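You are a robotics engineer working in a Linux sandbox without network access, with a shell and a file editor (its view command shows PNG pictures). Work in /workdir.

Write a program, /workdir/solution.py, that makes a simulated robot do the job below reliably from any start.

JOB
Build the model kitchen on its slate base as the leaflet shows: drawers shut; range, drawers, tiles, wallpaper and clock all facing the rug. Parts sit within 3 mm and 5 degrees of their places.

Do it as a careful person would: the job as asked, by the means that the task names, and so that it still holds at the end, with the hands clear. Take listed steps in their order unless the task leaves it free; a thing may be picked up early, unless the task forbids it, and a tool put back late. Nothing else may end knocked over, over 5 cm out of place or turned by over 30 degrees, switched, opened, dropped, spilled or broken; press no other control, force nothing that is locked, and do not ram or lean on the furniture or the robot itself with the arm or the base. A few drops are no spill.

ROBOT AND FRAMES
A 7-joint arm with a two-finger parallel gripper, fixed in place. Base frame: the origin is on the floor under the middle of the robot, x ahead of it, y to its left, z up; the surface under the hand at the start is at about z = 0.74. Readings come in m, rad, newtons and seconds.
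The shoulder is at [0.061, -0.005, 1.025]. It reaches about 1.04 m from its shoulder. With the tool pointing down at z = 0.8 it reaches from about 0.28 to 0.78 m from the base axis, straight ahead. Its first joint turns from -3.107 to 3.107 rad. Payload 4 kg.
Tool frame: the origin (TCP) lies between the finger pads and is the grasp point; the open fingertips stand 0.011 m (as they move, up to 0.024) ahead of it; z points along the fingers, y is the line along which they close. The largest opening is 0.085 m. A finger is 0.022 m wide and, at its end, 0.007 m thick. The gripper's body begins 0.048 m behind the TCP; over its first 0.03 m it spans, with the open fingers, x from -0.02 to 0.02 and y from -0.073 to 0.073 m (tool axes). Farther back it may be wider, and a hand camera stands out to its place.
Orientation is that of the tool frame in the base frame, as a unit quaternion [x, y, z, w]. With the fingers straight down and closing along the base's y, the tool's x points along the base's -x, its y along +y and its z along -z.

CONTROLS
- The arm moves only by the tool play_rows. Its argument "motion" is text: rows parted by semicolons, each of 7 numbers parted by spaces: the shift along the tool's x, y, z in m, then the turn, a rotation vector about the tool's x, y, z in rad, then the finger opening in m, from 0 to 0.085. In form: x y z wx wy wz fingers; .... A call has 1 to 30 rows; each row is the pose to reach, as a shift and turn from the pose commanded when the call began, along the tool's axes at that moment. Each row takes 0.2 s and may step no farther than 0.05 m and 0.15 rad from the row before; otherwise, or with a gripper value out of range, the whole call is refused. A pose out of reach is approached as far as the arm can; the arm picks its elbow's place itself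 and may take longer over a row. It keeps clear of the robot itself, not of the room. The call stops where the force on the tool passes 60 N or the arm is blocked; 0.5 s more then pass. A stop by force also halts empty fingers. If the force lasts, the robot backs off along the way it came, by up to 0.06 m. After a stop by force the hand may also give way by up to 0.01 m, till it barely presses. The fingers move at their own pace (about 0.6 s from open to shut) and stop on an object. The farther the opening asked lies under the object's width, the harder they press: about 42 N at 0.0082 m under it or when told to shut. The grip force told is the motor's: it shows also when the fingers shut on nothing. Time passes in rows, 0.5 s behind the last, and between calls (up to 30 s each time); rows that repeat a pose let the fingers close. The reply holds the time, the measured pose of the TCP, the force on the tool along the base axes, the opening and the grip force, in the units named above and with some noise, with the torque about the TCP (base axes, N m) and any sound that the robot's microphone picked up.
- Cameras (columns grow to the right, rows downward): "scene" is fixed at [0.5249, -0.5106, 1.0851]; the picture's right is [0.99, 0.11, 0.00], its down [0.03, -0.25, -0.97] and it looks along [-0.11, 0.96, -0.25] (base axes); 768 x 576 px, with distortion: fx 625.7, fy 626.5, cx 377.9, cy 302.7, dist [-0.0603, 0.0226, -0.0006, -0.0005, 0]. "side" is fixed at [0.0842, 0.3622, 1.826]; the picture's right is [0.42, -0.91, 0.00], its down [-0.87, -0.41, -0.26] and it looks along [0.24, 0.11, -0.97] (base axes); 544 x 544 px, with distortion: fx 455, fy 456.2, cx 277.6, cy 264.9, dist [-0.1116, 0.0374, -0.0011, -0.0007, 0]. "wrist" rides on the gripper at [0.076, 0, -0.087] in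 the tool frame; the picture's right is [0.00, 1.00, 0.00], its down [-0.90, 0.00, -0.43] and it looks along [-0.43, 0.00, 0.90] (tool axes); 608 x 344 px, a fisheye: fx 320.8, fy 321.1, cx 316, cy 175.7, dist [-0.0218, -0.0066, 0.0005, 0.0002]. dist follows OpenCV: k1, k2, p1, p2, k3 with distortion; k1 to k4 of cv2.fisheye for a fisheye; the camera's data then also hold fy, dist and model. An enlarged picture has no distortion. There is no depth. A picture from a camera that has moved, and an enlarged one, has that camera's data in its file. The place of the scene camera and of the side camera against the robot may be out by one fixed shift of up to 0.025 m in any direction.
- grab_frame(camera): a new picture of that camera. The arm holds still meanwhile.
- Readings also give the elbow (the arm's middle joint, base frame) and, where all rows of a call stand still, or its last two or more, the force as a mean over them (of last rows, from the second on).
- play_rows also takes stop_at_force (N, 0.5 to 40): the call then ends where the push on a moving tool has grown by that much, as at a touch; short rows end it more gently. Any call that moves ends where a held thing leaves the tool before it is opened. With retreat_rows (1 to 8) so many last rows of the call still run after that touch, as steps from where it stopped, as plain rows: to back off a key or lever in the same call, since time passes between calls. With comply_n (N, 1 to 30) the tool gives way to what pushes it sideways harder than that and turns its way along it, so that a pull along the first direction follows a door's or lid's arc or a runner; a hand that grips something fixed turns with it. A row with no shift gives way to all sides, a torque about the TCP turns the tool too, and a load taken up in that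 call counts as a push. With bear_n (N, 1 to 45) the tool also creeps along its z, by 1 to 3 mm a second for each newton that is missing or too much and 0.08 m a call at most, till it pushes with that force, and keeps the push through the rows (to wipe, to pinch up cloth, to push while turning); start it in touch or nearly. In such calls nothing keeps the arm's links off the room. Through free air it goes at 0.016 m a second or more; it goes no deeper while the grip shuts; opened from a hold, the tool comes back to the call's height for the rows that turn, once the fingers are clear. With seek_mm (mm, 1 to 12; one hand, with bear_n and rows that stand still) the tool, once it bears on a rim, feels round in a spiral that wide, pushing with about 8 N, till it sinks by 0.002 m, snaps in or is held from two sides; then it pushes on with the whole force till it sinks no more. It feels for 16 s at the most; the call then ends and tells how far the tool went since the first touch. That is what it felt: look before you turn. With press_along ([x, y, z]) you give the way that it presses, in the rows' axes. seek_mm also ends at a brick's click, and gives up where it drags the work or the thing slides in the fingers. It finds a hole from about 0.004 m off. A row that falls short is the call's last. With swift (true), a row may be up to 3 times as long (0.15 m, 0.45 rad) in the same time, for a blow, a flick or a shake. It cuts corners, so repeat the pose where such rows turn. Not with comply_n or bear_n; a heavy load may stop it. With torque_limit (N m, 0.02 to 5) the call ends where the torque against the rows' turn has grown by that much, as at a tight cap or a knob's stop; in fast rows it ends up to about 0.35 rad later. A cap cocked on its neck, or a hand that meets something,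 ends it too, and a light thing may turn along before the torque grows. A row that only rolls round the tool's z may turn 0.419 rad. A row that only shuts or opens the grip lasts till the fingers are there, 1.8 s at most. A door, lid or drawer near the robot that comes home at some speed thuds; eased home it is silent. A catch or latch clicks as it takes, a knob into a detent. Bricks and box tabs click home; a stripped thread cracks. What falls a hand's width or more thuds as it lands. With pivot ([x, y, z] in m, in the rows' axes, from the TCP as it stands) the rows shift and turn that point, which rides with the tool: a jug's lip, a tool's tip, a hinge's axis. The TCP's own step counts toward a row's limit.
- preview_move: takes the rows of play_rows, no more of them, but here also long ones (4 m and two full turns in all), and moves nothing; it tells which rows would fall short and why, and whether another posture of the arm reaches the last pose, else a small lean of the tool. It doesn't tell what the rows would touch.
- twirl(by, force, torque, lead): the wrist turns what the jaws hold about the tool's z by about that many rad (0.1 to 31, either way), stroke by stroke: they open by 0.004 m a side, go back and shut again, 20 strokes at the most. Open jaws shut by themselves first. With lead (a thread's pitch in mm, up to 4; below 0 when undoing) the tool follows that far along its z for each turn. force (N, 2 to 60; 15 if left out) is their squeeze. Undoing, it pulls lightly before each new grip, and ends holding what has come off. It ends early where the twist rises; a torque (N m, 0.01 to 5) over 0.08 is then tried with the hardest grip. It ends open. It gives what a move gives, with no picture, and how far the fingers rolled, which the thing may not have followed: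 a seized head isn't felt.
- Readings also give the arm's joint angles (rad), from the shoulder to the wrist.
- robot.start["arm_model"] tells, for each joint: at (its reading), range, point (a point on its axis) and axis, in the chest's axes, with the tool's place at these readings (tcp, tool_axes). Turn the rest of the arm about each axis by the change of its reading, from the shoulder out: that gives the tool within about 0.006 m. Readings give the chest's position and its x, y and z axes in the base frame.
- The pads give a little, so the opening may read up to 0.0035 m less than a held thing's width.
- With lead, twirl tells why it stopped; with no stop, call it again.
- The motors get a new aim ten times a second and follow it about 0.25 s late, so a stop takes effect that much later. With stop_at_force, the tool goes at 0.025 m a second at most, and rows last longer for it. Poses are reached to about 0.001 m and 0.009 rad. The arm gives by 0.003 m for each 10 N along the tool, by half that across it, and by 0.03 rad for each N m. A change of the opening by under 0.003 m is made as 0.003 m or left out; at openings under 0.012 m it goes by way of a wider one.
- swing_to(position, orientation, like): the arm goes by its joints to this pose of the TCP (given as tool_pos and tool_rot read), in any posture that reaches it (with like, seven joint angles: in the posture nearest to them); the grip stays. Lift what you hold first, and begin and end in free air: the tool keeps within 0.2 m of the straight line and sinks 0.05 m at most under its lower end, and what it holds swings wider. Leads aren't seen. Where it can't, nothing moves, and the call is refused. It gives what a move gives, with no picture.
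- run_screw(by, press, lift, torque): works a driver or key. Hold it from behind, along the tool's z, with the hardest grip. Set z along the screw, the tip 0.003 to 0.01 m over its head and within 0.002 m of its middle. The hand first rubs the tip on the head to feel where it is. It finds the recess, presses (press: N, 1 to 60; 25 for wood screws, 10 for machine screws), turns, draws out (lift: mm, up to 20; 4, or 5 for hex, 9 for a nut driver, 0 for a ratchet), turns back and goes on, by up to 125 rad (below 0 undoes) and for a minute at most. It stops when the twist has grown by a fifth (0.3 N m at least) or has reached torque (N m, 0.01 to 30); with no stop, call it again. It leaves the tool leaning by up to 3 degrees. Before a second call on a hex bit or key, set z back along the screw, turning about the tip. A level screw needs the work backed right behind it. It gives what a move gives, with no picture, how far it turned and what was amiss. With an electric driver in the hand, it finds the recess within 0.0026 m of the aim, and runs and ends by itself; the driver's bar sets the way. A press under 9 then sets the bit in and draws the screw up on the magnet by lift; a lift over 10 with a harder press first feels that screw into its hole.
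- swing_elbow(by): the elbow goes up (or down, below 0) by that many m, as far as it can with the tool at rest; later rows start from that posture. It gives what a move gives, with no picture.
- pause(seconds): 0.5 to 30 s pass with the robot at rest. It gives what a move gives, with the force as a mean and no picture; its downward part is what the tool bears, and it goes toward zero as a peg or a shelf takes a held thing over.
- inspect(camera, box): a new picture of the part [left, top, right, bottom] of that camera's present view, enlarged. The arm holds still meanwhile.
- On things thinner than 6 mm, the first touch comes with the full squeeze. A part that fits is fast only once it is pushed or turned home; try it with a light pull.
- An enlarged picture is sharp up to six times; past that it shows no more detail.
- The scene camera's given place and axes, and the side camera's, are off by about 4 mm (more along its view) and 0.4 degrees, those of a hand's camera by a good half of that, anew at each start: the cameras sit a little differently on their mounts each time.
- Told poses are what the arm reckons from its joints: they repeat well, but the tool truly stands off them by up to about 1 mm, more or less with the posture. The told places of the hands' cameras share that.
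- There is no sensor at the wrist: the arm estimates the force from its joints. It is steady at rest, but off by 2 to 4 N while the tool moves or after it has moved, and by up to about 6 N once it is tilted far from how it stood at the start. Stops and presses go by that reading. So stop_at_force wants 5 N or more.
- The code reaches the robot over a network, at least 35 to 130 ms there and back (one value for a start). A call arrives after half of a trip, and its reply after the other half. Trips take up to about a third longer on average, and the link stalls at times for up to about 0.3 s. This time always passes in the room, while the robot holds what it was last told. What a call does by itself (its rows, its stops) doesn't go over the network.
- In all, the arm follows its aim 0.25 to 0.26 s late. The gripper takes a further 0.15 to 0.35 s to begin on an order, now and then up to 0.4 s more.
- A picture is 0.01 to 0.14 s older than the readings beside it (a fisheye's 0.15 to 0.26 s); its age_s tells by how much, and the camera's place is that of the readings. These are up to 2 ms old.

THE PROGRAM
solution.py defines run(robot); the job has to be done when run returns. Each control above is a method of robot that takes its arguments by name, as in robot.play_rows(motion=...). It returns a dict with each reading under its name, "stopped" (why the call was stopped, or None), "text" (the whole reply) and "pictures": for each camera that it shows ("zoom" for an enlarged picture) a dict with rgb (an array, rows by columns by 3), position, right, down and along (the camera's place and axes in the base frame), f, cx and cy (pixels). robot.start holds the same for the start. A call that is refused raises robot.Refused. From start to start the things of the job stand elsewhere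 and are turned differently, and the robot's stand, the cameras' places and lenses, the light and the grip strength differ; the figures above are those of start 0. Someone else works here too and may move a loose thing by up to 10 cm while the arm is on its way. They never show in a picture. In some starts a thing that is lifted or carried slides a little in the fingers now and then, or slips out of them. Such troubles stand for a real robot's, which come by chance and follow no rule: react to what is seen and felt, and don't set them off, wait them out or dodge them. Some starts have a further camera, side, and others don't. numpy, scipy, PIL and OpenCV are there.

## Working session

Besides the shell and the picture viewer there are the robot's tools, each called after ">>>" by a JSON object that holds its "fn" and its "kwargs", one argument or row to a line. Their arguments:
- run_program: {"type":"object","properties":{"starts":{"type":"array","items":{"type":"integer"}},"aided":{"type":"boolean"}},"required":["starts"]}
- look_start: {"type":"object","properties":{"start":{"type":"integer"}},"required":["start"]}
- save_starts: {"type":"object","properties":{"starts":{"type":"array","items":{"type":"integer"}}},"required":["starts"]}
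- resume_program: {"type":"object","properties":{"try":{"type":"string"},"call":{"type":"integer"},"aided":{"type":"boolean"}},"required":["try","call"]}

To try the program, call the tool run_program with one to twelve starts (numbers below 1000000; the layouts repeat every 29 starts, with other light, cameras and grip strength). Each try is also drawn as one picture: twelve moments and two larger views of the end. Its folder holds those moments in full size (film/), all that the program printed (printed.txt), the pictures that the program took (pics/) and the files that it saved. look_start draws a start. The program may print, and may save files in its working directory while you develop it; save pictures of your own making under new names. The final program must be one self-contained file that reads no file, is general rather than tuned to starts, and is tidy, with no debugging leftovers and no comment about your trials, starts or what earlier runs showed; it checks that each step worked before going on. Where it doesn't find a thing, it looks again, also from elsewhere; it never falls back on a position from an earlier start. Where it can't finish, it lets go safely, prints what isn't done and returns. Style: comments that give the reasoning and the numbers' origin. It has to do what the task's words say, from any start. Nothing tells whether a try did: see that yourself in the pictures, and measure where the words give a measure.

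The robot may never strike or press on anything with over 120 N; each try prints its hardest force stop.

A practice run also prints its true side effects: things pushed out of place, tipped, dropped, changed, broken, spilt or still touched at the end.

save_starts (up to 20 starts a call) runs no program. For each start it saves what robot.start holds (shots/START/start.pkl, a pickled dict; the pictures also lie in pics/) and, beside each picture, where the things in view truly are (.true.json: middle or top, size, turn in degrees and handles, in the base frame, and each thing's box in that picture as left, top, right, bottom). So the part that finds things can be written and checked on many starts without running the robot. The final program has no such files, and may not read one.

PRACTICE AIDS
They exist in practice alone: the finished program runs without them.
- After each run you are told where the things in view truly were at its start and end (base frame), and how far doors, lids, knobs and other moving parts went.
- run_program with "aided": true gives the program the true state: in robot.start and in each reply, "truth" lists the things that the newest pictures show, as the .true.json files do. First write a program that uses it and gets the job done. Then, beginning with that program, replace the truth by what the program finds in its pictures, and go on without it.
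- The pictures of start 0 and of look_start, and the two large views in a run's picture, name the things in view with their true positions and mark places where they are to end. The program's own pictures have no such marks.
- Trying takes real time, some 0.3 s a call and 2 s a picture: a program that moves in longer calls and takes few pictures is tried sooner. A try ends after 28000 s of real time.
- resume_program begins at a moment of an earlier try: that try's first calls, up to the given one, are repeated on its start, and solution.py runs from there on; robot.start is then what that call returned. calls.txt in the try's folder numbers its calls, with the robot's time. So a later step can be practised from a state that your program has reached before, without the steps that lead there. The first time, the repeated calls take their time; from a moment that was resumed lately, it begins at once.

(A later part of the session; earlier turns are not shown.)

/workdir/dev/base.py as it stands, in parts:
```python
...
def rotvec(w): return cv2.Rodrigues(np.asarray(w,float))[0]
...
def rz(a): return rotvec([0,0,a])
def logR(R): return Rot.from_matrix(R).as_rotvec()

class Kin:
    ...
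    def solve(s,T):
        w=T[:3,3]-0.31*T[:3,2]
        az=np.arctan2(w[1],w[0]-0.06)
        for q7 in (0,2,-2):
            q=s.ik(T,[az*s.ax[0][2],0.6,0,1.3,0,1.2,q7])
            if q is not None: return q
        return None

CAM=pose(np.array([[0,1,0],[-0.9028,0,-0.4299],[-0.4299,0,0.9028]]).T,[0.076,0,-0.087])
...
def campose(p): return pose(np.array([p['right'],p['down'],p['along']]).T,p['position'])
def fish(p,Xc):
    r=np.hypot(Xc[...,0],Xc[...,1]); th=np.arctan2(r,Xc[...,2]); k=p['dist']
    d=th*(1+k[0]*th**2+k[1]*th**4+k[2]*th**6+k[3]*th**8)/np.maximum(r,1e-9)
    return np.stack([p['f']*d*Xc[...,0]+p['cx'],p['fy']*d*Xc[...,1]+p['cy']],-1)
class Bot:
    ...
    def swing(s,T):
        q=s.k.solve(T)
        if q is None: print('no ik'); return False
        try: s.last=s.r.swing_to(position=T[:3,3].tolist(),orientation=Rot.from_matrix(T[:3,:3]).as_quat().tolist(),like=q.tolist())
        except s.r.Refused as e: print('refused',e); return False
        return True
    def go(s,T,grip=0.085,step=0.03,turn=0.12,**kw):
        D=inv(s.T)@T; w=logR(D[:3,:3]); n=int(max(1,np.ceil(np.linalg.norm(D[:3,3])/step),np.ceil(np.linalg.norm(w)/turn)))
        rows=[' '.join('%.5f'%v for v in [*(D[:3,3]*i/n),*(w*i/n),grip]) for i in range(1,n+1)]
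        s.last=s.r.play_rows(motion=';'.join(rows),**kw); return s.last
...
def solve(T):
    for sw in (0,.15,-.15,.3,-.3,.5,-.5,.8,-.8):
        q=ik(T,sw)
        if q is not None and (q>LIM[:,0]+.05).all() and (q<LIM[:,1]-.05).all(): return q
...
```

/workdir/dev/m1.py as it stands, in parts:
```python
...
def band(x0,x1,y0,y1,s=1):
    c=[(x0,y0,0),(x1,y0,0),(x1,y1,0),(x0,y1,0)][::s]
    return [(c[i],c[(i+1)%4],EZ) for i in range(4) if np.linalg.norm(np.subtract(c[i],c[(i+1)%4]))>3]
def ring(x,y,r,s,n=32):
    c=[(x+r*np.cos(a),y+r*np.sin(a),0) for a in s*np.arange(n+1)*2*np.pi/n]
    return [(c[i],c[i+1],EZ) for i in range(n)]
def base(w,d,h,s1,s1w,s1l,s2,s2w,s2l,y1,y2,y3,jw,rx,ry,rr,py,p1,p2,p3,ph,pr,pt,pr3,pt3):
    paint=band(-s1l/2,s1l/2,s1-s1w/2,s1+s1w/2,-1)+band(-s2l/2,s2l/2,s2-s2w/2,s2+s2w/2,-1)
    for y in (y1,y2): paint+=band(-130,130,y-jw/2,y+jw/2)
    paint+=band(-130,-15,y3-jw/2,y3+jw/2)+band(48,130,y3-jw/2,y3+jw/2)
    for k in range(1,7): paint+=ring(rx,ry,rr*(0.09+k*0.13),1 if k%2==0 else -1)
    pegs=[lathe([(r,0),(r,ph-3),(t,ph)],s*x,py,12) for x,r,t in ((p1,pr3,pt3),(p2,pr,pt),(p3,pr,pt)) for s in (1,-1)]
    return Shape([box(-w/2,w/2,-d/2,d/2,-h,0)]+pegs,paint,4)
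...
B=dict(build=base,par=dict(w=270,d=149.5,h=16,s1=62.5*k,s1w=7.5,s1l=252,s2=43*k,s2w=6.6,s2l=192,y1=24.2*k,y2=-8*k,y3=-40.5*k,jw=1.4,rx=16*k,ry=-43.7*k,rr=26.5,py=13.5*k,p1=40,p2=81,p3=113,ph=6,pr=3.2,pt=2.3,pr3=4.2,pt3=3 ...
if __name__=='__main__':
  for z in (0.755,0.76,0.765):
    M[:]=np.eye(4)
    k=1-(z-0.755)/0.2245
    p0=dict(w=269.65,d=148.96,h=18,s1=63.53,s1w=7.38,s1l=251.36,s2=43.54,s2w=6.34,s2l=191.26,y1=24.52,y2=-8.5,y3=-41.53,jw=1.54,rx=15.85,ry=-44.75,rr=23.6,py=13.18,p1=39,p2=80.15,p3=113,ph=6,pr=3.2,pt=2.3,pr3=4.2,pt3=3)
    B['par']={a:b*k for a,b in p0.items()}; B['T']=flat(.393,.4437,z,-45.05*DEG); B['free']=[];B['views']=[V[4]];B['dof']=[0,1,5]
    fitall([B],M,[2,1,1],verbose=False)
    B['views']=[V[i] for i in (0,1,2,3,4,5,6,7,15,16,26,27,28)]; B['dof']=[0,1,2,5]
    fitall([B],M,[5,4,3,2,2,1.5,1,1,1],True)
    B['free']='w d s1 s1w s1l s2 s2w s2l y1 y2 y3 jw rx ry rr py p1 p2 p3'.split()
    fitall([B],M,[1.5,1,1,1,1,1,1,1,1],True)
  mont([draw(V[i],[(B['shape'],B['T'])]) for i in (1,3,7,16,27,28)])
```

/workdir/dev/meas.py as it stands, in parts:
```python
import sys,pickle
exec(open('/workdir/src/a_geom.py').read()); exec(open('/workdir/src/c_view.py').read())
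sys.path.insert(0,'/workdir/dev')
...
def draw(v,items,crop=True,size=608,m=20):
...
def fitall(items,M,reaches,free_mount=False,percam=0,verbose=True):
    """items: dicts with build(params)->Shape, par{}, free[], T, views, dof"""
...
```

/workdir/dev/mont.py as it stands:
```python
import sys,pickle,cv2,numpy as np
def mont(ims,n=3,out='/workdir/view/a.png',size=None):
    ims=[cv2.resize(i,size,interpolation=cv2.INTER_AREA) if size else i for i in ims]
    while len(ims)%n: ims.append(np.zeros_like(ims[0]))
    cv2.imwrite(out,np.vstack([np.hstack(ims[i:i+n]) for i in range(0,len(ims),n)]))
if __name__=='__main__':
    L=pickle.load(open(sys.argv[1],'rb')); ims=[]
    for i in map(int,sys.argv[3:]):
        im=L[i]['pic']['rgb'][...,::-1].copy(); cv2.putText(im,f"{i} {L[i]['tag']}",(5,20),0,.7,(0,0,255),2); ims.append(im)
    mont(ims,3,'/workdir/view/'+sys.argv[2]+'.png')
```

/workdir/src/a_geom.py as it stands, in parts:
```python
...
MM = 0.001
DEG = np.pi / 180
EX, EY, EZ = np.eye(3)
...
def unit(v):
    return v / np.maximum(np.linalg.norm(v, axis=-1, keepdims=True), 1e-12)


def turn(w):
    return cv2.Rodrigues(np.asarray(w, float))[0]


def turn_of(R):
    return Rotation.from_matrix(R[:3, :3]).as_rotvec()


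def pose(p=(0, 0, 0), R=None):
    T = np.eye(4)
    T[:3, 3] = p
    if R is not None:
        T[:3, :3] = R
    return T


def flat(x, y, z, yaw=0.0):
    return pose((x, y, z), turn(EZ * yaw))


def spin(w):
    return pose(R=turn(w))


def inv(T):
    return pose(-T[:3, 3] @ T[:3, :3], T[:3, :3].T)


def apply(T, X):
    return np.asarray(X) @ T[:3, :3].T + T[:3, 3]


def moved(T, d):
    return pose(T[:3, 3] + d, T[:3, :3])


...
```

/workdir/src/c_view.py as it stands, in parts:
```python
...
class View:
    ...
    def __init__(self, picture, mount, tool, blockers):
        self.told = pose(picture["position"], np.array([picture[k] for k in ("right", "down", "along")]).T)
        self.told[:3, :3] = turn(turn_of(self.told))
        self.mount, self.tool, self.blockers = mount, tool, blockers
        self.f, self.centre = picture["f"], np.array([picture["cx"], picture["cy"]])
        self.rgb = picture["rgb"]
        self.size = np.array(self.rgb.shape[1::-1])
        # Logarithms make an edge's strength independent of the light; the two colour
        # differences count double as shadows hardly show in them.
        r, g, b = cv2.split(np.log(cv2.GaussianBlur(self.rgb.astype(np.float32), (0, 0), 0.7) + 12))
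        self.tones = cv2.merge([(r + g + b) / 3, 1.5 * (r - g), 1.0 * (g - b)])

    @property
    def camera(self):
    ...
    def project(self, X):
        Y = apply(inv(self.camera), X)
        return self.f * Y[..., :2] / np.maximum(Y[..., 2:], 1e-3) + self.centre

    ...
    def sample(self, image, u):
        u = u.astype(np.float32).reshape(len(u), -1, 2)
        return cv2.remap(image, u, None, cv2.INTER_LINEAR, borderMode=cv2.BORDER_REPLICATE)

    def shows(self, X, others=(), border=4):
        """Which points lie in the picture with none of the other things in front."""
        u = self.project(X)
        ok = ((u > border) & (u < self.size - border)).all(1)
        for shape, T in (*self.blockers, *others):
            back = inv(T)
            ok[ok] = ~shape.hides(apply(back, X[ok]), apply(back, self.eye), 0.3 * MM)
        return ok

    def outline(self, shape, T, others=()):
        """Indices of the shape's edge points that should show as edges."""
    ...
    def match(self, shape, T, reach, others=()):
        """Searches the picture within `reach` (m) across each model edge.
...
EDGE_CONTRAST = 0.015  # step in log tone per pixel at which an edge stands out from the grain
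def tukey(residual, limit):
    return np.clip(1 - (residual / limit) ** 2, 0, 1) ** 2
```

View /workdir/view/a.png

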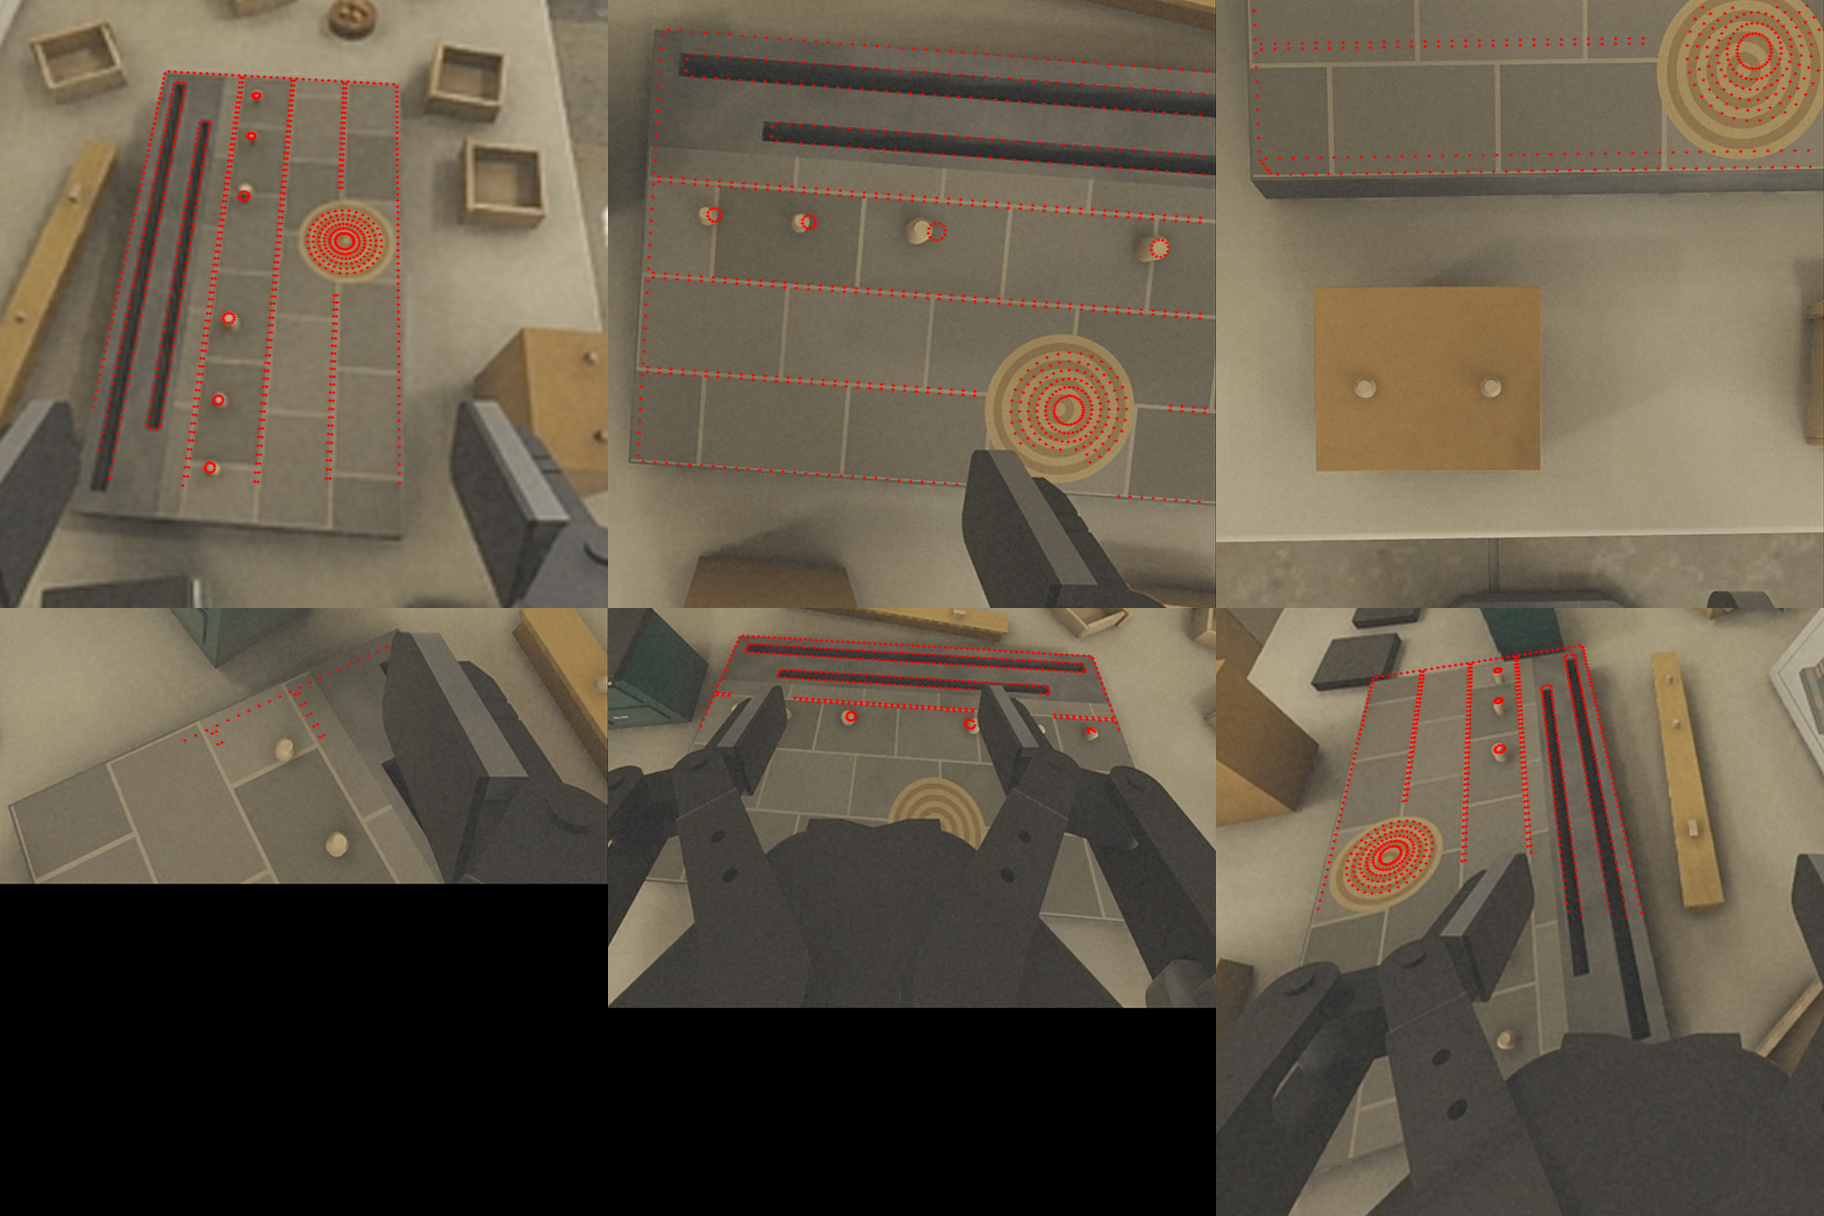

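```bash
cd /workdir; python3 - <<'E'
s=open('src/c_view.py').read()
s=s.replace('''        self.tones = cv2.merge([(r + g + b) / 3, 1.5 * (r - g), 1.0 * (g - b)])
''','''        self.tones = cv2.merge([(r + g + b) / 3, 1.5 * (r - g), 1.0 * (g - b)])
        self.fields = {}
''')
s=s.replace('''    def shows(self''','''    def field(self, blur):
        """Edge directions of the picture, smoothed over about `blur` pixels."""
        blur = 2.0 ** np.clip(np.round(np.log2(blur)), 0, 3)
        if blur not in self.fields:
            self.fields[blur] = edge_field(self.tones, blur)
        return self.fields[blur]

    def shows(self''')
s+='''

def edge_field(tones, blur):
    """Cosine and sine of twice the angle of the edge normal, fading to 0 where nothing stands out.

    Doubling the angle makes it the same for dark-on-light and light-on-dark.
    """
    smooth = cv2.GaussianBlur(tones, (0, 0), blur / 2)
    gx, gy = (cv2.Sobel(smooth, -1, *d, scale=1 / 8) for d in ((1, 0), (0, 1)))
    xx, yy, xy = (cv2.transform(v, np.ones((1, 3))) for v in (gx * gx, gy * gy, gx * gy))
    energy = xx + yy + (EDGE_CONTRAST / np.sqrt(blur)) ** 2
    return cv2.GaussianBlur(cv2.merge([(xx - yy) / energy, 2 * xy / energy]), (0, 0), blur * 0.6)


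def spaced(half, step):
    n = int(np.ceil(half / step))
    return np.linspace(-half, half, 2 * n + 1)


def search(shape, poses, shifts, views, step, others=()):
    """Score of every pose under every shift, by how well the model's edges lie on the pictures'."""
    scores = np.zeros((len(poses), len(shifts)))
    for k, T in enumerate(poses):
        total = 0
        for view in views:
            i = view.outline(shape, T, others)
            i = i[::1 + len(i) // 160]
            if len(i) < 3:
                continue
            X, span = apply(T, shape.p[i]), shape.span[i] @ T[:3, :3].T
            along = view.project(X + span / 2) - view.project(X - span / 2)
            length, (dx, dy) = np.linalg.norm(along, axis=1), unit(along).T
            field = view.field(0.8 * step * view.f / np.linalg.norm(T[:3, 3] - view.eye))
            seen = view.sample(field, view.project(X[:, None] + shifts))
            scores[k] += (length * (dy * dy - dx * dx)) @ seen[..., 0] - (length * 2 * dx * dy) @ seen[..., 1]
            total += length.sum()
        scores[k] /= max(total, 1e-9)
    return scores


def refine(shape, T, views, reaches, slack, others=()):
    """Fits the pose to the pictures' edges, searching within each of `reaches` (m) in turn.

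    `slack` gives how far the pose may be expected to lie from T: three shifts and three turns in
    T's own axes, 0 for those that are known. Returns the pose and the share of the model's edges
    that were found on it.
    """
    start, slack = T, np.maximum(slack, 1e-7)
    share = 0.0
    for reach in reaches:
        found = [view.match(shape, T, reach, others) for view in views]
        X, normal, offset, weight, length = (np.concatenate([f[k] for f in found]) for k in range(1, 6))
        if len(X) < 6:
            return T, 0.0
        J = np.c_[normal @ T[:3, :3], np.cross(X - T[:3, 3], normal) @ T[:3, :3]]
        gone = np.r_[apply(inv(start), T[:3, 3]), turn_of(inv(start) @ T)]
        x = np.zeros(6)
        for limit in np.linspace(1.3, 0.6, 5) * reach:
            # Every 10 mm of edge counts as one measurement that is good to a quarter of the reach.
            w = weight * tukey(offset - J @ x, limit) * length / (10 * MM) / (reach / 4) ** 2
            x = np.linalg.solve(J.T @ (J * w[:, None]) + np.diag(slack ** -2), J.T @ (w * offset) - gone / slack ** 2)
        T = T @ pose(x[:3], turn(x[3:]))
        share = np.sum(length * np.sqrt(weight) * tukey(offset - J @ x, reach)) / length.sum()
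    return T, share
'''
open('src/c_view.py','w').write(s)
E
cat >> dev/meas.py <<'E'
def grid(h,s,hz=0):
    g=spaced(h,s); return np.array([(x,y,z) for x in g for y in g for z in (spaced(hz,s) if hz else [0])])
def coarse(shape,T,views,h=0.012,yaws=(0,),step=0.001):
    sh=grid(h,step); ps=[T@spin(EZ*a*DEG) for a in yaws]; sc=search(shape,ps,sh,views,step)
    k,j=np.unravel_index(sc.argmax(),sc.shape); return moved(ps[k],sh[j]),sc.max()
FREE=np.array([.01,.01,.01,.05,.05,.05])
E
python3 - <<'E'
s=open('dev/m1.py').read()
s=s[:s.index("if __name__")]
s=s.replace("def base(w,d,h,s1,s1w,s1l,s2,s2w,s2l,y1,y2,y3,jw,rx,ry,rr,py,p1,p2,p3,ph,pr,pt,pr3,pt3):","def base(w,d,h,s1,s1w,s1l,s2,s2w,s2l,y1,y2,y3,jw,rx,ry,rr,py,p1,p2,p3,ph,pr,pt,pr3,pt3,x1=0,x2=0):")
s=s.replace("    for k in range(1,7): paint+=ring(rx,ry,rr*(0.09+k*0.13),1 if k%2==0 else -1)\n","""    for k in range(3,10): paint+=ring(rx,ry,rr-(9-k)*rr*0.113,1 if k%2 else -1)
    for x in (-1,0,1,2,3): paint+=band(x1-x*51-jw/2+51,x1-x*51+jw/2+51,y1+2,34)+(band(x1-x*51-jw/2+51,x1-x*51+jw/2+51,y3+2,y2-2) if x!=1 else [])
    for x in (-1,0,1,2,3): paint+=band(x2-x*51-jw/2+51,x2-x*51+jw/2+51,y2+2,y1-2)+(band(x2-x*51-jw/2+51,x2-x*51+jw/2+51,-72,y3-2) if x not in (1,2) else [])
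""").replace("pt3=3)","pt3=3,x1=19,x2=43)")
s+='''if __name__=='__main__':
    from scipy.optimize import least_squares
    B['par'].update(d=149,p1=40.5,ph=8)
    fitall([B],M,[2,1,1])
    B['dof']=[0,1,2,3,4,5]; B['free']='d s1 s1w s1l s2 s2w s2l y1 y2 y3 jw rx ry rr x1 x2'.split()
    fitall([B],M,[1.5,1,1,1,.7,.7])
    S=B['shape']; Ts={}
    for i in (0,1,2,3,4,5,7,26,27,28):
        T,sc=coarse(S,flat(.393,.4437,.755,-45.05*DEG),[V[i]],0.012,(-1,0,1),0.0015)
        T,sh=refine(S,T,[V[i]],np.array([4,3,2,1.5,1,1])*MM,FREE); Ts[i]=T
        print(i,round(sc,2),round(sh,2),T[:3,3]/MM,turn_of(T)/DEG)
    def res(x):
        Mm=pose(x[:3],turn(x[3:6])); Bp=flat(*x[6:10]); out=[]
        for i,T in Ts.items():
            A=inv(V[i].told)@T; A[:3,3]*=x[10]; W=V[i].told@Mm@A
            out+=[(W[:3,3]-Bp[:3,3])/MM,turn_of(inv(Bp)@W)*200]
        return np.concatenate(out)
    r=least_squares(res,[0,0,0,0,0,0,.393,.4437,.755,-.785,1],loss='soft_l1',f_scale=.5)
    print(r.x[:3]/MM,r.x[3:6]/DEG,r.x[6:9]/MM,r.x[9]/DEG,r.x[10]); print(r.fun.reshape(-1,6))
    mont([draw(V[i],[(S,Ts[i])]) for i in (1,3,27)])
'''
open('dev/m1.py','w').write(s)
E
python3 dev/m1.py
```

```text
rms 0.11370736155027866 inl 0.9183333345994438 mount [0. 0. 0.] [0. 0. 0.]
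base [392.91 443.75 755.  ] -45.12 {}
rms 0.05420893504301484 inl 0.9404189254292372 mount [0. 0. 0.] [0. 0. 0.]
base [393.22 443.65 755.33] -45.09 {'d': 149.08, 's1': 63.62, 's1w': 7.56, 's1l': 251.64, 's2': 43.6, 's2w': 6.51, 's2l': 191.63, 'y1': 24.64, 'y2': -8.42, 'y3': -41.47, 'jw': 1.48, 'rx': 15.99, 'ry': -44.78, 'rr': 26.53, 'x1': 18.7, 'x2': 42.85}
0 0.65 0.5 [392.97 443.98 756.17] [  0.17   0.08 -45.11]
1 0.61 0.5 [401.4  440.59 759.08] [ -0.02   0.12 -44.95]
2 0.62 0.5 [387.37 438.39 758.01] [  0.66  -0.25 -44.85]
3 0.78 0.94 [393.5  443.1  754.97] [  0.13   0.14 -45.11]
4 0.78 0.93 [393.22 443.65 755.29] [  0.09   0.16 -45.1 ]
5 0.76 0.93 [393.42 443.7  755.51] [  0.08   0.12 -45.09]
7 0.74 0.87 [394.02 443.56 755.33] [  0.21   0.49 -44.95]
26 0.85 0.87 [393.97 444.08 755.61] [  0.35   0.56 -45.07]
27 0.77 0.88 [395.49 446.19 757.35] [  0.26   0.1  -44.99]
28 0.73 0.78 [388.49 441.08 758.31] [ -0.21   0.44 -44.87]
[ 3.57  2.67 -5.55] [-0.09  0.22 -0.02] [394.9  438.77 760.9 ] -45.026685341848356 1.0010607767576472
[[-0.16  0.08  0.62  0.18 -0.28 -0.14]
 [-0.28  1.5   1.59 -0.95  0.6   0.04]
 [-0.74 -0.12  0.59  3.14 -0.19  0.37]
 [ 0.32 -0.53 -0.14 -0.03 -0.15 -0.15]
 [-0.05  0.04 -0.16 -0.17 -0.13 -0.12]
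 [-0.01  0.09 -0.28 -0.14 -0.28 -0.1 ]
 [ 0.5  -0.16 -0.06 -0.3   1.08  0.41]
 [ 0.16 -0.27 -0.05  0.14  1.44 -0.13]
 [ 0.16  0.41 -0.69  0.44 -0.02 -0.24]
 [-0.07 -0.14 -0.21 -0.66  0.65  0.19]]
```

```bash
cd /workdir; cat > solution.py <<'E'
import sys,os
sys.path.insert(0,'/workdir/dev')
from base import *
def look(b,X,half,tag):
    C=b.T@CAM; Xc=C[:3,:3].T@(np.array(X)-C[:3,3]); u=fish(b.wp,Xc); h=min(171,320*half/np.linalg.norm(Xc))
    u=np.clip(u,h,[608-h,344-h])
    r=b.r.inspect(camera='wrist',box=[int(round(v)) for v in (u[0]-h,u[1]-h,u[0]+h,u[1]+h)])
    b.log.append(dict(tag=tag,pic=r['pictures']['zoom'],T=b.T,last={k:v for k,v in b.last.items() if k!='pictures'}))
def run(robot):
    b=Bot(robot)
    X=np.array([0.395,0.44,0.76])
    def view(yaw,tilt,roll,d):
        # tool x points to azimuth yaw; tilt about tool y
        R=rz(np.radians(yaw))@np.diag([1,-1,-1])@rotvec([0,np.radians(tilt),0])@rotvec([np.radians(roll),0,0])
        C=pose(R)@CAM; dirn=C[:3,:3]@unit([0,-0.15,1])
        return pose(R,X-d*dirn-C[:3,3])
    first=True
    for yaw,tilt,roll,d in [(53,0,0,.27),(53,25,0,.27),(53,-10,0,.24),(53,10,20,.27),(53,10,-20,.27),(0,0,0,.27),(-40,0,0,.27),(-40,25,0,.27),(-100,0,0,.27),(-100,25,0,.27),(-40,0,0,.35),(53,10,0,.40),(100,0,0,.27),(143,0,0,.27),(143,25,0,.27),(200,0,0,.27),(200,25,0,.27),(143,0,0,.22),(53,0,0,.2)]:
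        T=view(yaw,tilt,roll,d)
        if first: b.swing(T); first=False
        else: b.go(T)
        b.last=robot.pause(seconds=0.5)
        print(yaw,tilt,roll,d,b.last['time_s'],b.last['stopped'],np.round(b.T[:3,3]-T[:3,3],4),np.round(logR(inv(T)[:3,:3]@b.T[:3,:3]),3),b.last['joint angles'],solve(T).round(2))
        look(b,X,0.13,'cal')
    T=view(53,0,0,.25); T[:3,3]=[0.68,0.15,0.87]
    H=b.T;H[2,3]=1.0;b.go(H); H=T.copy();H[2,3]=1.0;b.go(H);b.go(T)
    for g in (0.085,0.055,0.03,0.015,0.0):
        b.last=robot.play_rows(motion=f'0 0 0 0 0 0 {g}'); b.last=robot.pause(seconds=0.5); print(g,b.last['opening'],b.last['grasp_force'])
        look(b,(b.T@[0,0,0.005,1])[:3],0.018+g/2,'finger')
    sc=robot.start['pictures']['scene']
    for yaw in (0,90):
      for g in (0.085,0.03,0.0):
        P=np.array([0.5,0.15,0.95]); a=np.arctan2(*(P-sc['position'])[1::-1])+np.radians(-yaw)
        T=pose(rz(a)@np.diag([1,-1,-1]),P); b.go(T,g); b.last=robot.pause(seconds=1)
        Xc=campose(sc)[:3,:3].T@(P+[0,0,0.1]-sc['position']); u=sc['f']*Xc[:2]/Xc[2]+[sc['cx'],sc['cy']]; h=sc['f']*0.15/Xc[2]
        r=robot.inspect(camera='scene',box=[int(max(0,v)) for v in (u[0]-h,u[1]-h,u[0]+h,u[1]+h)])
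        b.log.append(dict(tag='grip',pic=r['pictures']['zoom'],T=b.T,last={k:v for k,v in b.last.items() if k!='pictures'}))
    pickle.dump(b.log,open('log.pkl','wb'))
E
```

```text
(no output)
```

>>> {"fn": "run_program", "kwargs": {
  "starts": [0,29,58]
}}

```text
start 0: the program crashed; ended at 37 s after 29 calls; force stops 0; side effects: none; picture: runs/006_start0/film.png
truly, at the start (base frame, m): model range middle [0.253, 0.615, 0.778], turned -35.0 degrees; model hotplate lid middle [0.015, 0.649, 0.746], turned 38.0 degrees; model hotplate lid middle [0.074, 0.616, 0.746], turned 36.0 degrees; model scone board middle [0.518, 0.253, 0.749], turned -68.0 degrees; model unit carcass middle [0.241, 0.397, 0.776], turned -46.0 degrees; model worktop middle [0.138, 0.57, 0.744], turned -47.0 degrees; model drawer middle [0.59, 0.284, 0.749], turned 74.0 degrees; model drawer middle [0.618, 0.111, 0.749], turned 102.0 degrees; model drawer middle [0.42, 0.243, 0.749], turned 126.0 degrees; model unit carcass middle [0.111, 0.703, 0.776], turned -15.0 degrees; model worktop middle [0.187, 0.502, 0.744], turned -49.0 degrees; model drawer middle [0.349, 0.29, 0.749], turned 132.0 degrees; model drawer middle [0.674, 0.328, 0.749], turned 104.0 degrees; model drawer middle [0.602, 0.428, 0.749], turned 71.0 degrees; model tile panel middle [0.332, 0.76, 0.81], turned -26.0 degrees; model wallpaper wall middle [0.351, 0.8, 0.843], turned -26.0 degrees
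truly, at the end (base frame, m): model range middle [0.253, 0.615, 0.778], turned -35.0 degrees; model hotplate lid middle [0.015, 0.649, 0.746], turned 38.0 degrees; model hotplate lid middle [0.074, 0.616, 0.746], turned 36.0 degrees; model scone board middle [0.518, 0.253, 0.749], turned -68.0 degrees; model unit carcass middle [0.241, 0.397, 0.776], turned -46.0 degrees; model worktop middle [0.138, 0.57, 0.744], turned -47.0 degrees; model drawer middle [0.59, 0.284, 0.749], turned 74.0 degrees; model drawer middle [0.618, 0.111, 0.749], turned 102.0 degrees; model drawer middle [0.42, 0.243, 0.749], turned 126.0 degrees; model unit carcass middle [0.111, 0.703, 0.776], turned -15.0 degrees; model worktop middle [0.187, 0.502, 0.744], turned -49.0 degrees; model drawer middle [0.349, 0.29, 0.749], turned 132.0 degrees; model drawer middle [0.674, 0.328, 0.749], turned 104.0 degrees; model drawer middle [0.602, 0.428, 0.749], turned 71.0 degrees; model tile panel middle [0.332, 0.76, 0.81], turned -26.0 degrees; model wallpaper wall middle [0.351, 0.8, 0.843], turned -26.0 degrees
53 0 0 0.27 8.8 None [ 0.     -0.0002  0.    ] [ 0.001 -0.002 -0.004] [0.911, 0.675, -0.01, 1.262, 0.005, 1.208, 0.007] [ 0.92  0.67  0.    1.27 -0.    1.2   0.  ]
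53 25 0 0.27 11.5 None [0.0001 0.     0.0005] [-0.004 -0.001  0.003] [0.899, 0.326, -0.021, 2.049, 0.026, 0.332, -0.019] [ 0.92  0.33 -0.    2.05 -0.01  0.33  0.02]
53 -10 0 0.24 14.4 None [-0.0008  0.0005 -0.0002] [ 0.005  0.003 -0.002] [0.911, 0.874, -0.014, 0.981, 0.007, 1.457, 0.003] [ 0.92  0.88 -0.    0.98  0.    1.46  0.  ]
53 10 20 0.27 17.3 None [ 0.0005 -0.0003 -0.0001] [-0.008  0.002 -0.004] [0.44, 0.616, -0.239, 1.522, -0.291, 0.97, 0.487] [ 0.59  0.6  -0.    1.52 -0.46  1.02  0.61]
53 10 -20 0.27 20.3 None [0.0003 0.0008 0.0005] [ 0.009 -0.003  0.002] [1.354, 0.599, 0.178, 1.531, 0.332, 0.983, -0.497] [ 1.25  0.6  -0.    1.53  0.46  1.01 -0.6 ]
0 0 0 0.27 24.0 None [-0.      0.      0.0004] [-0.002  0.     0.002] [1.042, 0.674, 0.236, 1.274, -0.155, 1.211, -0.803] [ 0.92  0.67  0.    1.27 -0.    1.2  -0.92]
-40 0 0 0.27 27.0 None [-0.0003 -0.0001  0.    ] [ 0.003  0.001 -0.   ] [1.131, 0.679, 0.398, 1.293, -0.262, 1.216, -1.419] [ 0.92  0.67  0.    1.28 -0.    1.2  -1.61]
-40 25 0 0.27 29.6 None [-0.0007  0.0002  0.0003] [-0.    -0.001 -0.   ] [1.522, 0.852, 0.56, 1.155, 0.01, 1.326, -1.81] [ 1.26  0.81 -0.    1.14  0.41  1.38 -2.08]
-100 0 0 0.27 33.3 None [ 0.0002 -0.     -0.0003] [-0.001  0.007 -0.   ] [1.272, 0.726, 0.675, 1.299, -0.445, 1.272, -2.337] [ 0.92  0.66  0.    1.29 -0.    1.19 -2.66]
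Traceback (most recent call last):
  File "solution.py", line 23, in run
    print(yaw,tilt,roll,d,b.last['time_s'],b.last['stopped'],np.round(b.T[:3,3]-T[:3,3],4),np.round(logR(inv(T)[:3,:3]@b.T[:3,:3]),3),b.last['joint angles'],solve(T).round(2))
                                                                                                                                                             ^^^^^^^^^^^^^^
AttributeError: 'NoneType' object has no attribute 'round'

start 29: the program crashed; ended at 36 s after 29 calls; force stops 0; side effects: none; picture: runs/006_start29/film.png
truly, at the start (base frame, m): model range middle [0.253, 0.615, 0.778], turned -35.0 degrees; model hotplate lid middle [0.015, 0.649, 0.746], turned 38.0 degrees; model hotplate lid middle [0.074, 0.616, 0.746], turned 36.0 degrees; model scone board middle [0.518, 0.253, 0.749], turned -68.0 degrees; model unit carcass middle [0.241, 0.397, 0.776], turned -46.0 degrees; model worktop middle [0.138, 0.57, 0.744], turned -47.0 degrees; model drawer middle [0.59, 0.284, 0.749], turned 74.0 degrees; model drawer middle [0.618, 0.111, 0.749], turned 102.0 degrees; model drawer middle [0.42, 0.243, 0.749], turned 126.0 degrees; model unit carcass middle [0.111, 0.703, 0.776], turned -15.0 degrees; model worktop middle [0.187, 0.502, 0.744], turned -49.0 degrees; model drawer middle [0.349, 0.29, 0.749], turned 132.0 degrees; model drawer middle [0.674, 0.328, 0.749], turned 104.0 degrees; model drawer middle [0.602, 0.428, 0.749], turned 71.0 degrees; model tile panel middle [0.332, 0.76, 0.81], turned -26.0 degrees; model wallpaper wall middle [0.351, 0.8, 0.843], turned -26.0 degrees
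truly, at the end (base frame, m): model range middle [0.253, 0.615, 0.778], turned -35.0 degrees; model hotplate lid middle [0.015, 0.649, 0.746], turned 38.0 degrees; model hotplate lid middle [0.074, 0.616, 0.746], turned 36.0 degrees; model scone board middle [0.518, 0.253, 0.749], turned -68.0 degrees; model unit carcass middle [0.241, 0.397, 0.776], turned -46.0 degrees; model worktop middle [0.138, 0.57, 0.744], turned -47.0 degrees; model drawer middle [0.59, 0.284, 0.749], turned 74.0 degrees; model drawer middle [0.618, 0.111, 0.749], turned 102.0 degrees; model drawer middle [0.42, 0.243, 0.749], turned 126.0 degrees; model unit carcass middle [0.111, 0.703, 0.776], turned -15.0 degrees; model worktop middle [0.187, 0.502, 0.744], turned -49.0 degrees; model drawer middle [0.349, 0.29, 0.749], turned 132.0 degrees; model drawer middle [0.674, 0.328, 0.749], turned 104.0 degrees; model drawer middle [0.602, 0.428, 0.749], turned 71.0 degrees; model tile panel middle [0.332, 0.76, 0.81], turned -26.0 degrees; model wallpaper wall middle [0.351, 0.8, 0.843], turned -26.0 degrees
53 0 0 0.27 8.2 None [-0.0003  0.0005 -0.0002] [-0.002 -0.001  0.   ] [0.927, 0.674, 0.016, 1.264, -0.01, 1.206, 0.014] [ 0.92  0.67  0.    1.27 -0.    1.2   0.  ]
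53 25 0 0.27 10.9 None [ 0.0003 -0.001   0.0001] [ 0.001 -0.001 -0.   ] [0.899, 0.325, -0.012, 2.051, -0.01, 0.33, 0.024] [ 0.92  0.33 -0.    2.05 -0.01  0.33  0.02]
53 -10 0 0.24 13.9 None [0.0002 0.0005 0.0003] [-0.001  0.002 -0.   ] [0.923, 0.876, 0.014, 0.976, -0.009, 1.461, 0.012] [ 0.92  0.88 -0.    0.98  0.    1.46  0.  ]
53 10 20 0.27 16.8 None [-0.0002  0.0001  0.0001] [-0.002 -0.002  0.003] [0.456, 0.616, -0.211, 1.518, -0.314, 0.983, 0.499] [ 0.59  0.6  -0.    1.52 -0.46  1.02  0.61]
53 10 -20 0.27 19.9 None [-0.0001 -0.0007  0.    ] [ 0.005  0.002 -0.   ] [1.377, 0.597, 0.209, 1.543, 0.319, 0.967, -0.489] [ 1.25  0.6  -0.    1.53  0.46  1.01 -0.6 ]
0 0 0 0.27 23.5 None [-0.0005  0.0004  0.0001] [0.002 0.002 0.   ] [1.044, 0.672, 0.237, 1.279, -0.157, 1.206, -0.801] [ 0.92  0.67  0.    1.27 -0.    1.2  -0.92]
-40 0 0 0.27 26.5 None [0.0005 0.0005 0.0001] [ 0.001  0.002 -0.   ] [1.129, 0.682, 0.401, 1.288, -0.264, 1.222, -1.419] [ 0.92  0.67  0.    1.28 -0.    1.2  -1.61]
-40 25 0 0.27 29.2 None [-0.0003 -0.0004  0.0006] [-0.002 -0.003  0.004] [1.524, 0.852, 0.564, 1.154, 0.009, 1.328, -1.81] [ 1.26  0.81 -0.    1.14  0.41  1.38 -2.08]
-100 0 0 0.27 33.0 None [ 0.0004  0.0001 -0.0004] [ 0.     0.003 -0.003] [1.271, 0.723, 0.672, 1.304, -0.445, 1.265, -2.332] [ 0.92  0.66  0.    1.29 -0.    1.19 -2.66]
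Traceback (most recent call last):
  File "solution.py", line 23, in run
    print(yaw,tilt,roll,d,b.last['time_s'],b.last['stopped'],np.round(b.T[:3,3]-T[:3,3],4),np.round(logR(inv(T)[:3,:3]@b.T[:3,:3]),3),b.last['joint angles'],solve(T).round(2))
                                                                                                                                                             ^^^^^^^^^^^^^^
AttributeError: 'NoneType' object has no attribute 'round'

start 58: the program crashed; ended at 34 s after 29 calls; force stops 0; side effects: none; picture: runs/006_start58/film.png
truly, at the start (base frame, m): model range middle [0.253, 0.615, 0.778], turned -35.0 degrees; model hotplate lid middle [0.015, 0.649, 0.746], turned 38.0 degrees; model hotplate lid middle [0.074, 0.616, 0.746], turned 36.0 degrees; model scone board middle [0.518, 0.253, 0.749], turned -68.0 degrees; model unit carcass middle [0.241, 0.397, 0.776], turned -46.0 degrees; model worktop middle [0.138, 0.57, 0.744], turned -47.0 degrees; model drawer middle [0.59, 0.284, 0.749], turned 74.0 degrees; model drawer middle [0.618, 0.111, 0.749], turned 102.0 degrees; model drawer middle [0.42, 0.243, 0.749], turned 126.0 degrees; model unit carcass middle [0.111, 0.703, 0.776], turned -15.0 degrees; model worktop middle [0.187, 0.502, 0.744], turned -49.0 degrees; model drawer middle [0.349, 0.29, 0.749], turned 132.0 degrees; model drawer middle [0.674, 0.328, 0.749], turned 104.0 degrees; model drawer middle [0.602, 0.428, 0.749], turned 71.0 degrees; model tile panel middle [0.332, 0.76, 0.81], turned -26.0 degrees; model wallpaper wall middle [0.351, 0.8, 0.843], turned -26.0 degrees
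truly, at the end (base frame, m): model range middle [0.253, 0.615, 0.778], turned -35.0 degrees; model hotplate lid middle [0.015, 0.649, 0.746], turned 38.0 degrees; model hotplate lid middle [0.074, 0.616, 0.746], turned 36.0 degrees; model scone board middle [0.518, 0.253, 0.749], turned -68.0 degrees; model unit carcass middle [0.241, 0.397, 0.776], turned -46.0 degrees; model worktop middle [0.138, 0.57, 0.744], turned -47.0 degrees; model drawer middle [0.59, 0.284, 0.749], turned 74.0 degrees; model drawer middle [0.618, 0.111, 0.749], turned 102.0 degrees; model drawer middle [0.42, 0.243, 0.749], turned 126.0 degrees; model unit carcass middle [0.111, 0.703, 0.776], turned -15.0 degrees; model worktop middle [0.187, 0.502, 0.744], turned -49.0 degrees; model drawer middle [0.349, 0.29, 0.749], turned 132.0 degrees; model drawer middle [0.674, 0.328, 0.749], turned 104.0 degrees; model drawer middle [0.602, 0.428, 0.749], turned 71.0 degrees; model tile panel middle [0.332, 0.76, 0.81], turned -26.0 degrees; model wallpaper wall middle [0.351, 0.8, 0.843], turned -26.0 degrees
53 0 0 0.27 6.2 None [ 0.0004 -0.      0.0001] [-0.002 -0.001 -0.001] [0.915, 0.674, -0.005, 1.262, 0.005, 1.206, 0.005] [ 0.92  0.67  0.    1.27 -0.    1.2   0.  ]
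53 25 0 0.27 9.2 None [-0.0004 -0.0002 -0.0003] [ 0.001  0.001 -0.001] [0.894, 0.326, -0.026, 2.051, 0.014, 0.33, -0.002] [ 0.92  0.33 -0.    2.05 -0.01  0.33  0.02]
53 -10 0 0.24 12.1 None [0.0002 0.     0.0003] [0.001 0.003 0.001] [0.916, 0.876, -0.007, 0.976, 0.005, 1.463, 0.003] [ 0.92  0.88 -0.    0.98  0.    1.46  0.  ]
53 10 20 0.27 15.0 None [-0.      0.0002  0.0002] [-0.003  0.001  0.007] [0.443, 0.618, -0.234, 1.518, -0.3, 0.977, 0.482] [ 0.59  0.6  -0.    1.52 -0.46  1.02  0.61]
53 10 -20 0.27 18.1 None [-0.001  -0.0008 -0.0002] [ 0.003  0.    -0.008] [1.363, 0.597, 0.185, 1.539, 0.335, 0.977, -0.497] [ 1.25  0.6  -0.    1.53  0.46  1.01 -0.6 ]
0 0 0 0.27 21.7 None [0.0006 0.0004 0.0008] [ 0.002 -0.002 -0.002] [1.044, 0.674, 0.244, 1.274, -0.164, 1.213, -0.792] [ 0.92  0.67  0.    1.27 -0.    1.2  -0.92]
-40 0 0 0.27 24.6 None [-0.0002 -0.0005 -0.001 ] [0.    0.    0.006] [1.134, 0.682, 0.408, 1.295, -0.271, 1.218, -1.419] [ 0.92  0.67  0.    1.28 -0.    1.2  -1.61]
-40 25 0 0.27 27.3 None [0.     0.0006 0.0004] [ 0.001 -0.001 -0.004] [1.527, 0.853, 0.569, 1.155, 0.005, 1.325, -1.803] [ 1.26  0.81 -0.    1.14  0.41  1.38 -2.08]
-100 0 0 0.27 31.1 None [-0.0002 -0.0006  0.0001] [ 0.004 -0.002 -0.   ] [1.267, 0.714, 0.658, 1.312, -0.435, 1.255, -2.34] [ 0.92  0.66  0.    1.29 -0.    1.19 -2.66]
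Traceback (most recent call last):
  File "solution.py", line 23, in run
    print(yaw,tilt,roll,d,b.last['time_s'],b.last['stopped'],np.round(b.T[:3,3]-T[:3,3],4),np.round(logR(inv(T)[:3,:3]@b.T[:3,:3]),3),b.last['joint angles'],solve(T).round(2))
                                                                                                                                                             ^^^^^^^^^^^^^^
AttributeError: 'NoneType' object has no attribute 'round'
```

```bash
cd /workdir; python3 - <<'E'
s=open('solution.py').read()
s=s.replace(",solve(T).round(2))",",file=LOG,flush=True)").replace("def look(","LOG=open('log.txt','w')\ndef look(").replace("(-100,25,0,.27),","").replace("(200,25,0,.27),","")
open('solution.py','w').write(s)
E
```

```text
(no output)
```

>>> {"fn": "run_program", "kwargs": {
  "starts": [0,29]
}}

```text
start 0: the program ran to its end; ended at 104 s after 87 calls; force stops 0; side effects: none; picture: runs/007_start0/film.png
truly, at the start (base frame, m): model range middle [0.253, 0.615, 0.778], turned -35.0 degrees; model hotplate lid middle [0.015, 0.649, 0.746], turned 38.0 degrees; model hotplate lid middle [0.074, 0.616, 0.746], turned 36.0 degrees; model scone board middle [0.518, 0.253, 0.749], turned -68.0 degrees; model unit carcass middle [0.241, 0.397, 0.776], turned -46.0 degrees; model worktop middle [0.138, 0.57, 0.744], turned -47.0 degrees; model drawer middle [0.59, 0.284, 0.749], turned 74.0 degrees; model drawer middle [0.618, 0.111, 0.749], turned 102.0 degrees; model drawer middle [0.42, 0.243, 0.749], turned 126.0 degrees; model unit carcass middle [0.111, 0.703, 0.776], turned -15.0 degrees; model worktop middle [0.187, 0.502, 0.744], turned -49.0 degrees; model drawer middle [0.349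, 0.29, 0.749], turned 132.0 degrees; model drawer middle [0.674, 0.328, 0.749], turned 104.0 degrees; model drawer middle [0.602, 0.428, 0.749], turned 71.0 degrees; model tile panel middle [0.332, 0.76, 0.81], turned -26.0 degrees; model wallpaper wall middle [0.351, 0.8, 0.843], turned -26.0 degrees
truly, at the end (base frame, m): model range middle [0.253, 0.615, 0.778], turned -35.0 degrees; model hotplate lid middle [0.015, 0.649, 0.746], turned 38.0 degrees; model hotplate lid middle [0.074, 0.616, 0.746], turned 36.0 degrees; model scone board middle [0.518, 0.253, 0.749], turned -68.0 degrees; model unit carcass middle [0.241, 0.397, 0.776], turned -46.0 degrees; model worktop middle [0.138, 0.57, 0.744], turned -47.0 degrees; model drawer middle [0.59, 0.284, 0.749], turned 74.0 degrees; model drawer middle [0.618, 0.111, 0.749], turned 102.0 degrees; model drawer middle [0.42, 0.243, 0.749], turned 126.0 degrees; model unit carcass middle [0.111, 0.703, 0.776], turned -15.0 degrees; model worktop middle [0.187, 0.502, 0.744], turned -49.0 degrees; model drawer middle [0.349, 0.29, 0.749], turned 132.0 degrees; model drawer middle [0.674, 0.328, 0.749], turned 104.0 degrees; model drawer middle [0.602, 0.428, 0.749], turned 71.0 degrees; model tile panel middle [0.332, 0.76, 0.81], turned -26.0 degrees; model wallpaper wall middle [0.351, 0.8, 0.843], turned -26.0 degrees
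0.085 0.0851 0.1
0.055 0.0552 0.0
0.03 0.03 0.1
0.015 0.0151 0.0
0.0 0.0 31.6

start 29: the program ran to its end; ended at 102 s after 87 calls; force stops 0; side effects: none; picture: runs/007_start29/film.png
truly, at the start (base frame, m): model range middle [0.253, 0.615, 0.778], turned -35.0 degrees; model hotplate lid middle [0.015, 0.649, 0.746], turned 38.0 degrees; model hotplate lid middle [0.074, 0.616, 0.746], turned 36.0 degrees; model scone board middle [0.518, 0.253, 0.749], turned -68.0 degrees; model unit carcass middle [0.241, 0.397, 0.776], turned -46.0 degrees; model worktop middle [0.138, 0.57, 0.744], turned -47.0 degrees; model drawer middle [0.59, 0.284, 0.749], turned 74.0 degrees; model drawer middle [0.618, 0.111, 0.749], turned 102.0 degrees; model drawer middle [0.42, 0.243, 0.749], turned 126.0 degrees; model unit carcass middle [0.111, 0.703, 0.776], turned -15.0 degrees; model worktop middle [0.187, 0.502, 0.744], turned -49.0 degrees; model drawer middle [0.349, 0.29, 0.749], turned 132.0 degrees; model drawer middle [0.674, 0.328, 0.749], turned 104.0 degrees; model drawer middle [0.602, 0.428, 0.749], turned 71.0 degrees; model tile panel middle [0.332, 0.76, 0.81], turned -26.0 degrees; model wallpaper wall middle [0.351, 0.8, 0.843], turned -26.0 degrees
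truly, at the end (base frame, m): model range middle [0.253, 0.615, 0.778], turned -35.0 degrees; model hotplate lid middle [0.015, 0.649, 0.746], turned 38.0 degrees; model hotplate lid middle [0.074, 0.616, 0.746], turned 36.0 degrees; model scone board middle [0.518, 0.253, 0.749], turned -68.0 degrees; model unit carcass middle [0.241, 0.397, 0.776], turned -46.0 degrees; model worktop middle [0.138, 0.57, 0.744], turned -47.0 degrees; model drawer middle [0.59, 0.284, 0.749], turned 74.0 degrees; model drawer middle [0.618, 0.111, 0.749], turned 102.0 degrees; model drawer middle [0.42, 0.243, 0.749], turned 126.0 degrees; model unit carcass middle [0.111, 0.703, 0.776], turned -15.0 degrees; model worktop middle [0.187, 0.502, 0.744], turned -49.0 degrees; model drawer middle [0.349, 0.29, 0.749], turned 132.0 degrees; model drawer middle [0.674, 0.328, 0.749], turned 104.0 degrees; model drawer middle [0.602, 0.428, 0.749], turned 71.0 degrees; model tile panel middle [0.332, 0.76, 0.81], turned -26.0 degrees; model wallpaper wall middle [0.351, 0.8, 0.843], turned -26.0 degrees
0.085 0.0851 0.1
0.055 0.0552 0.1
0.03 0.0299 0.2
0.015 0.0152 0.0
0.0 0.0 26.6
```

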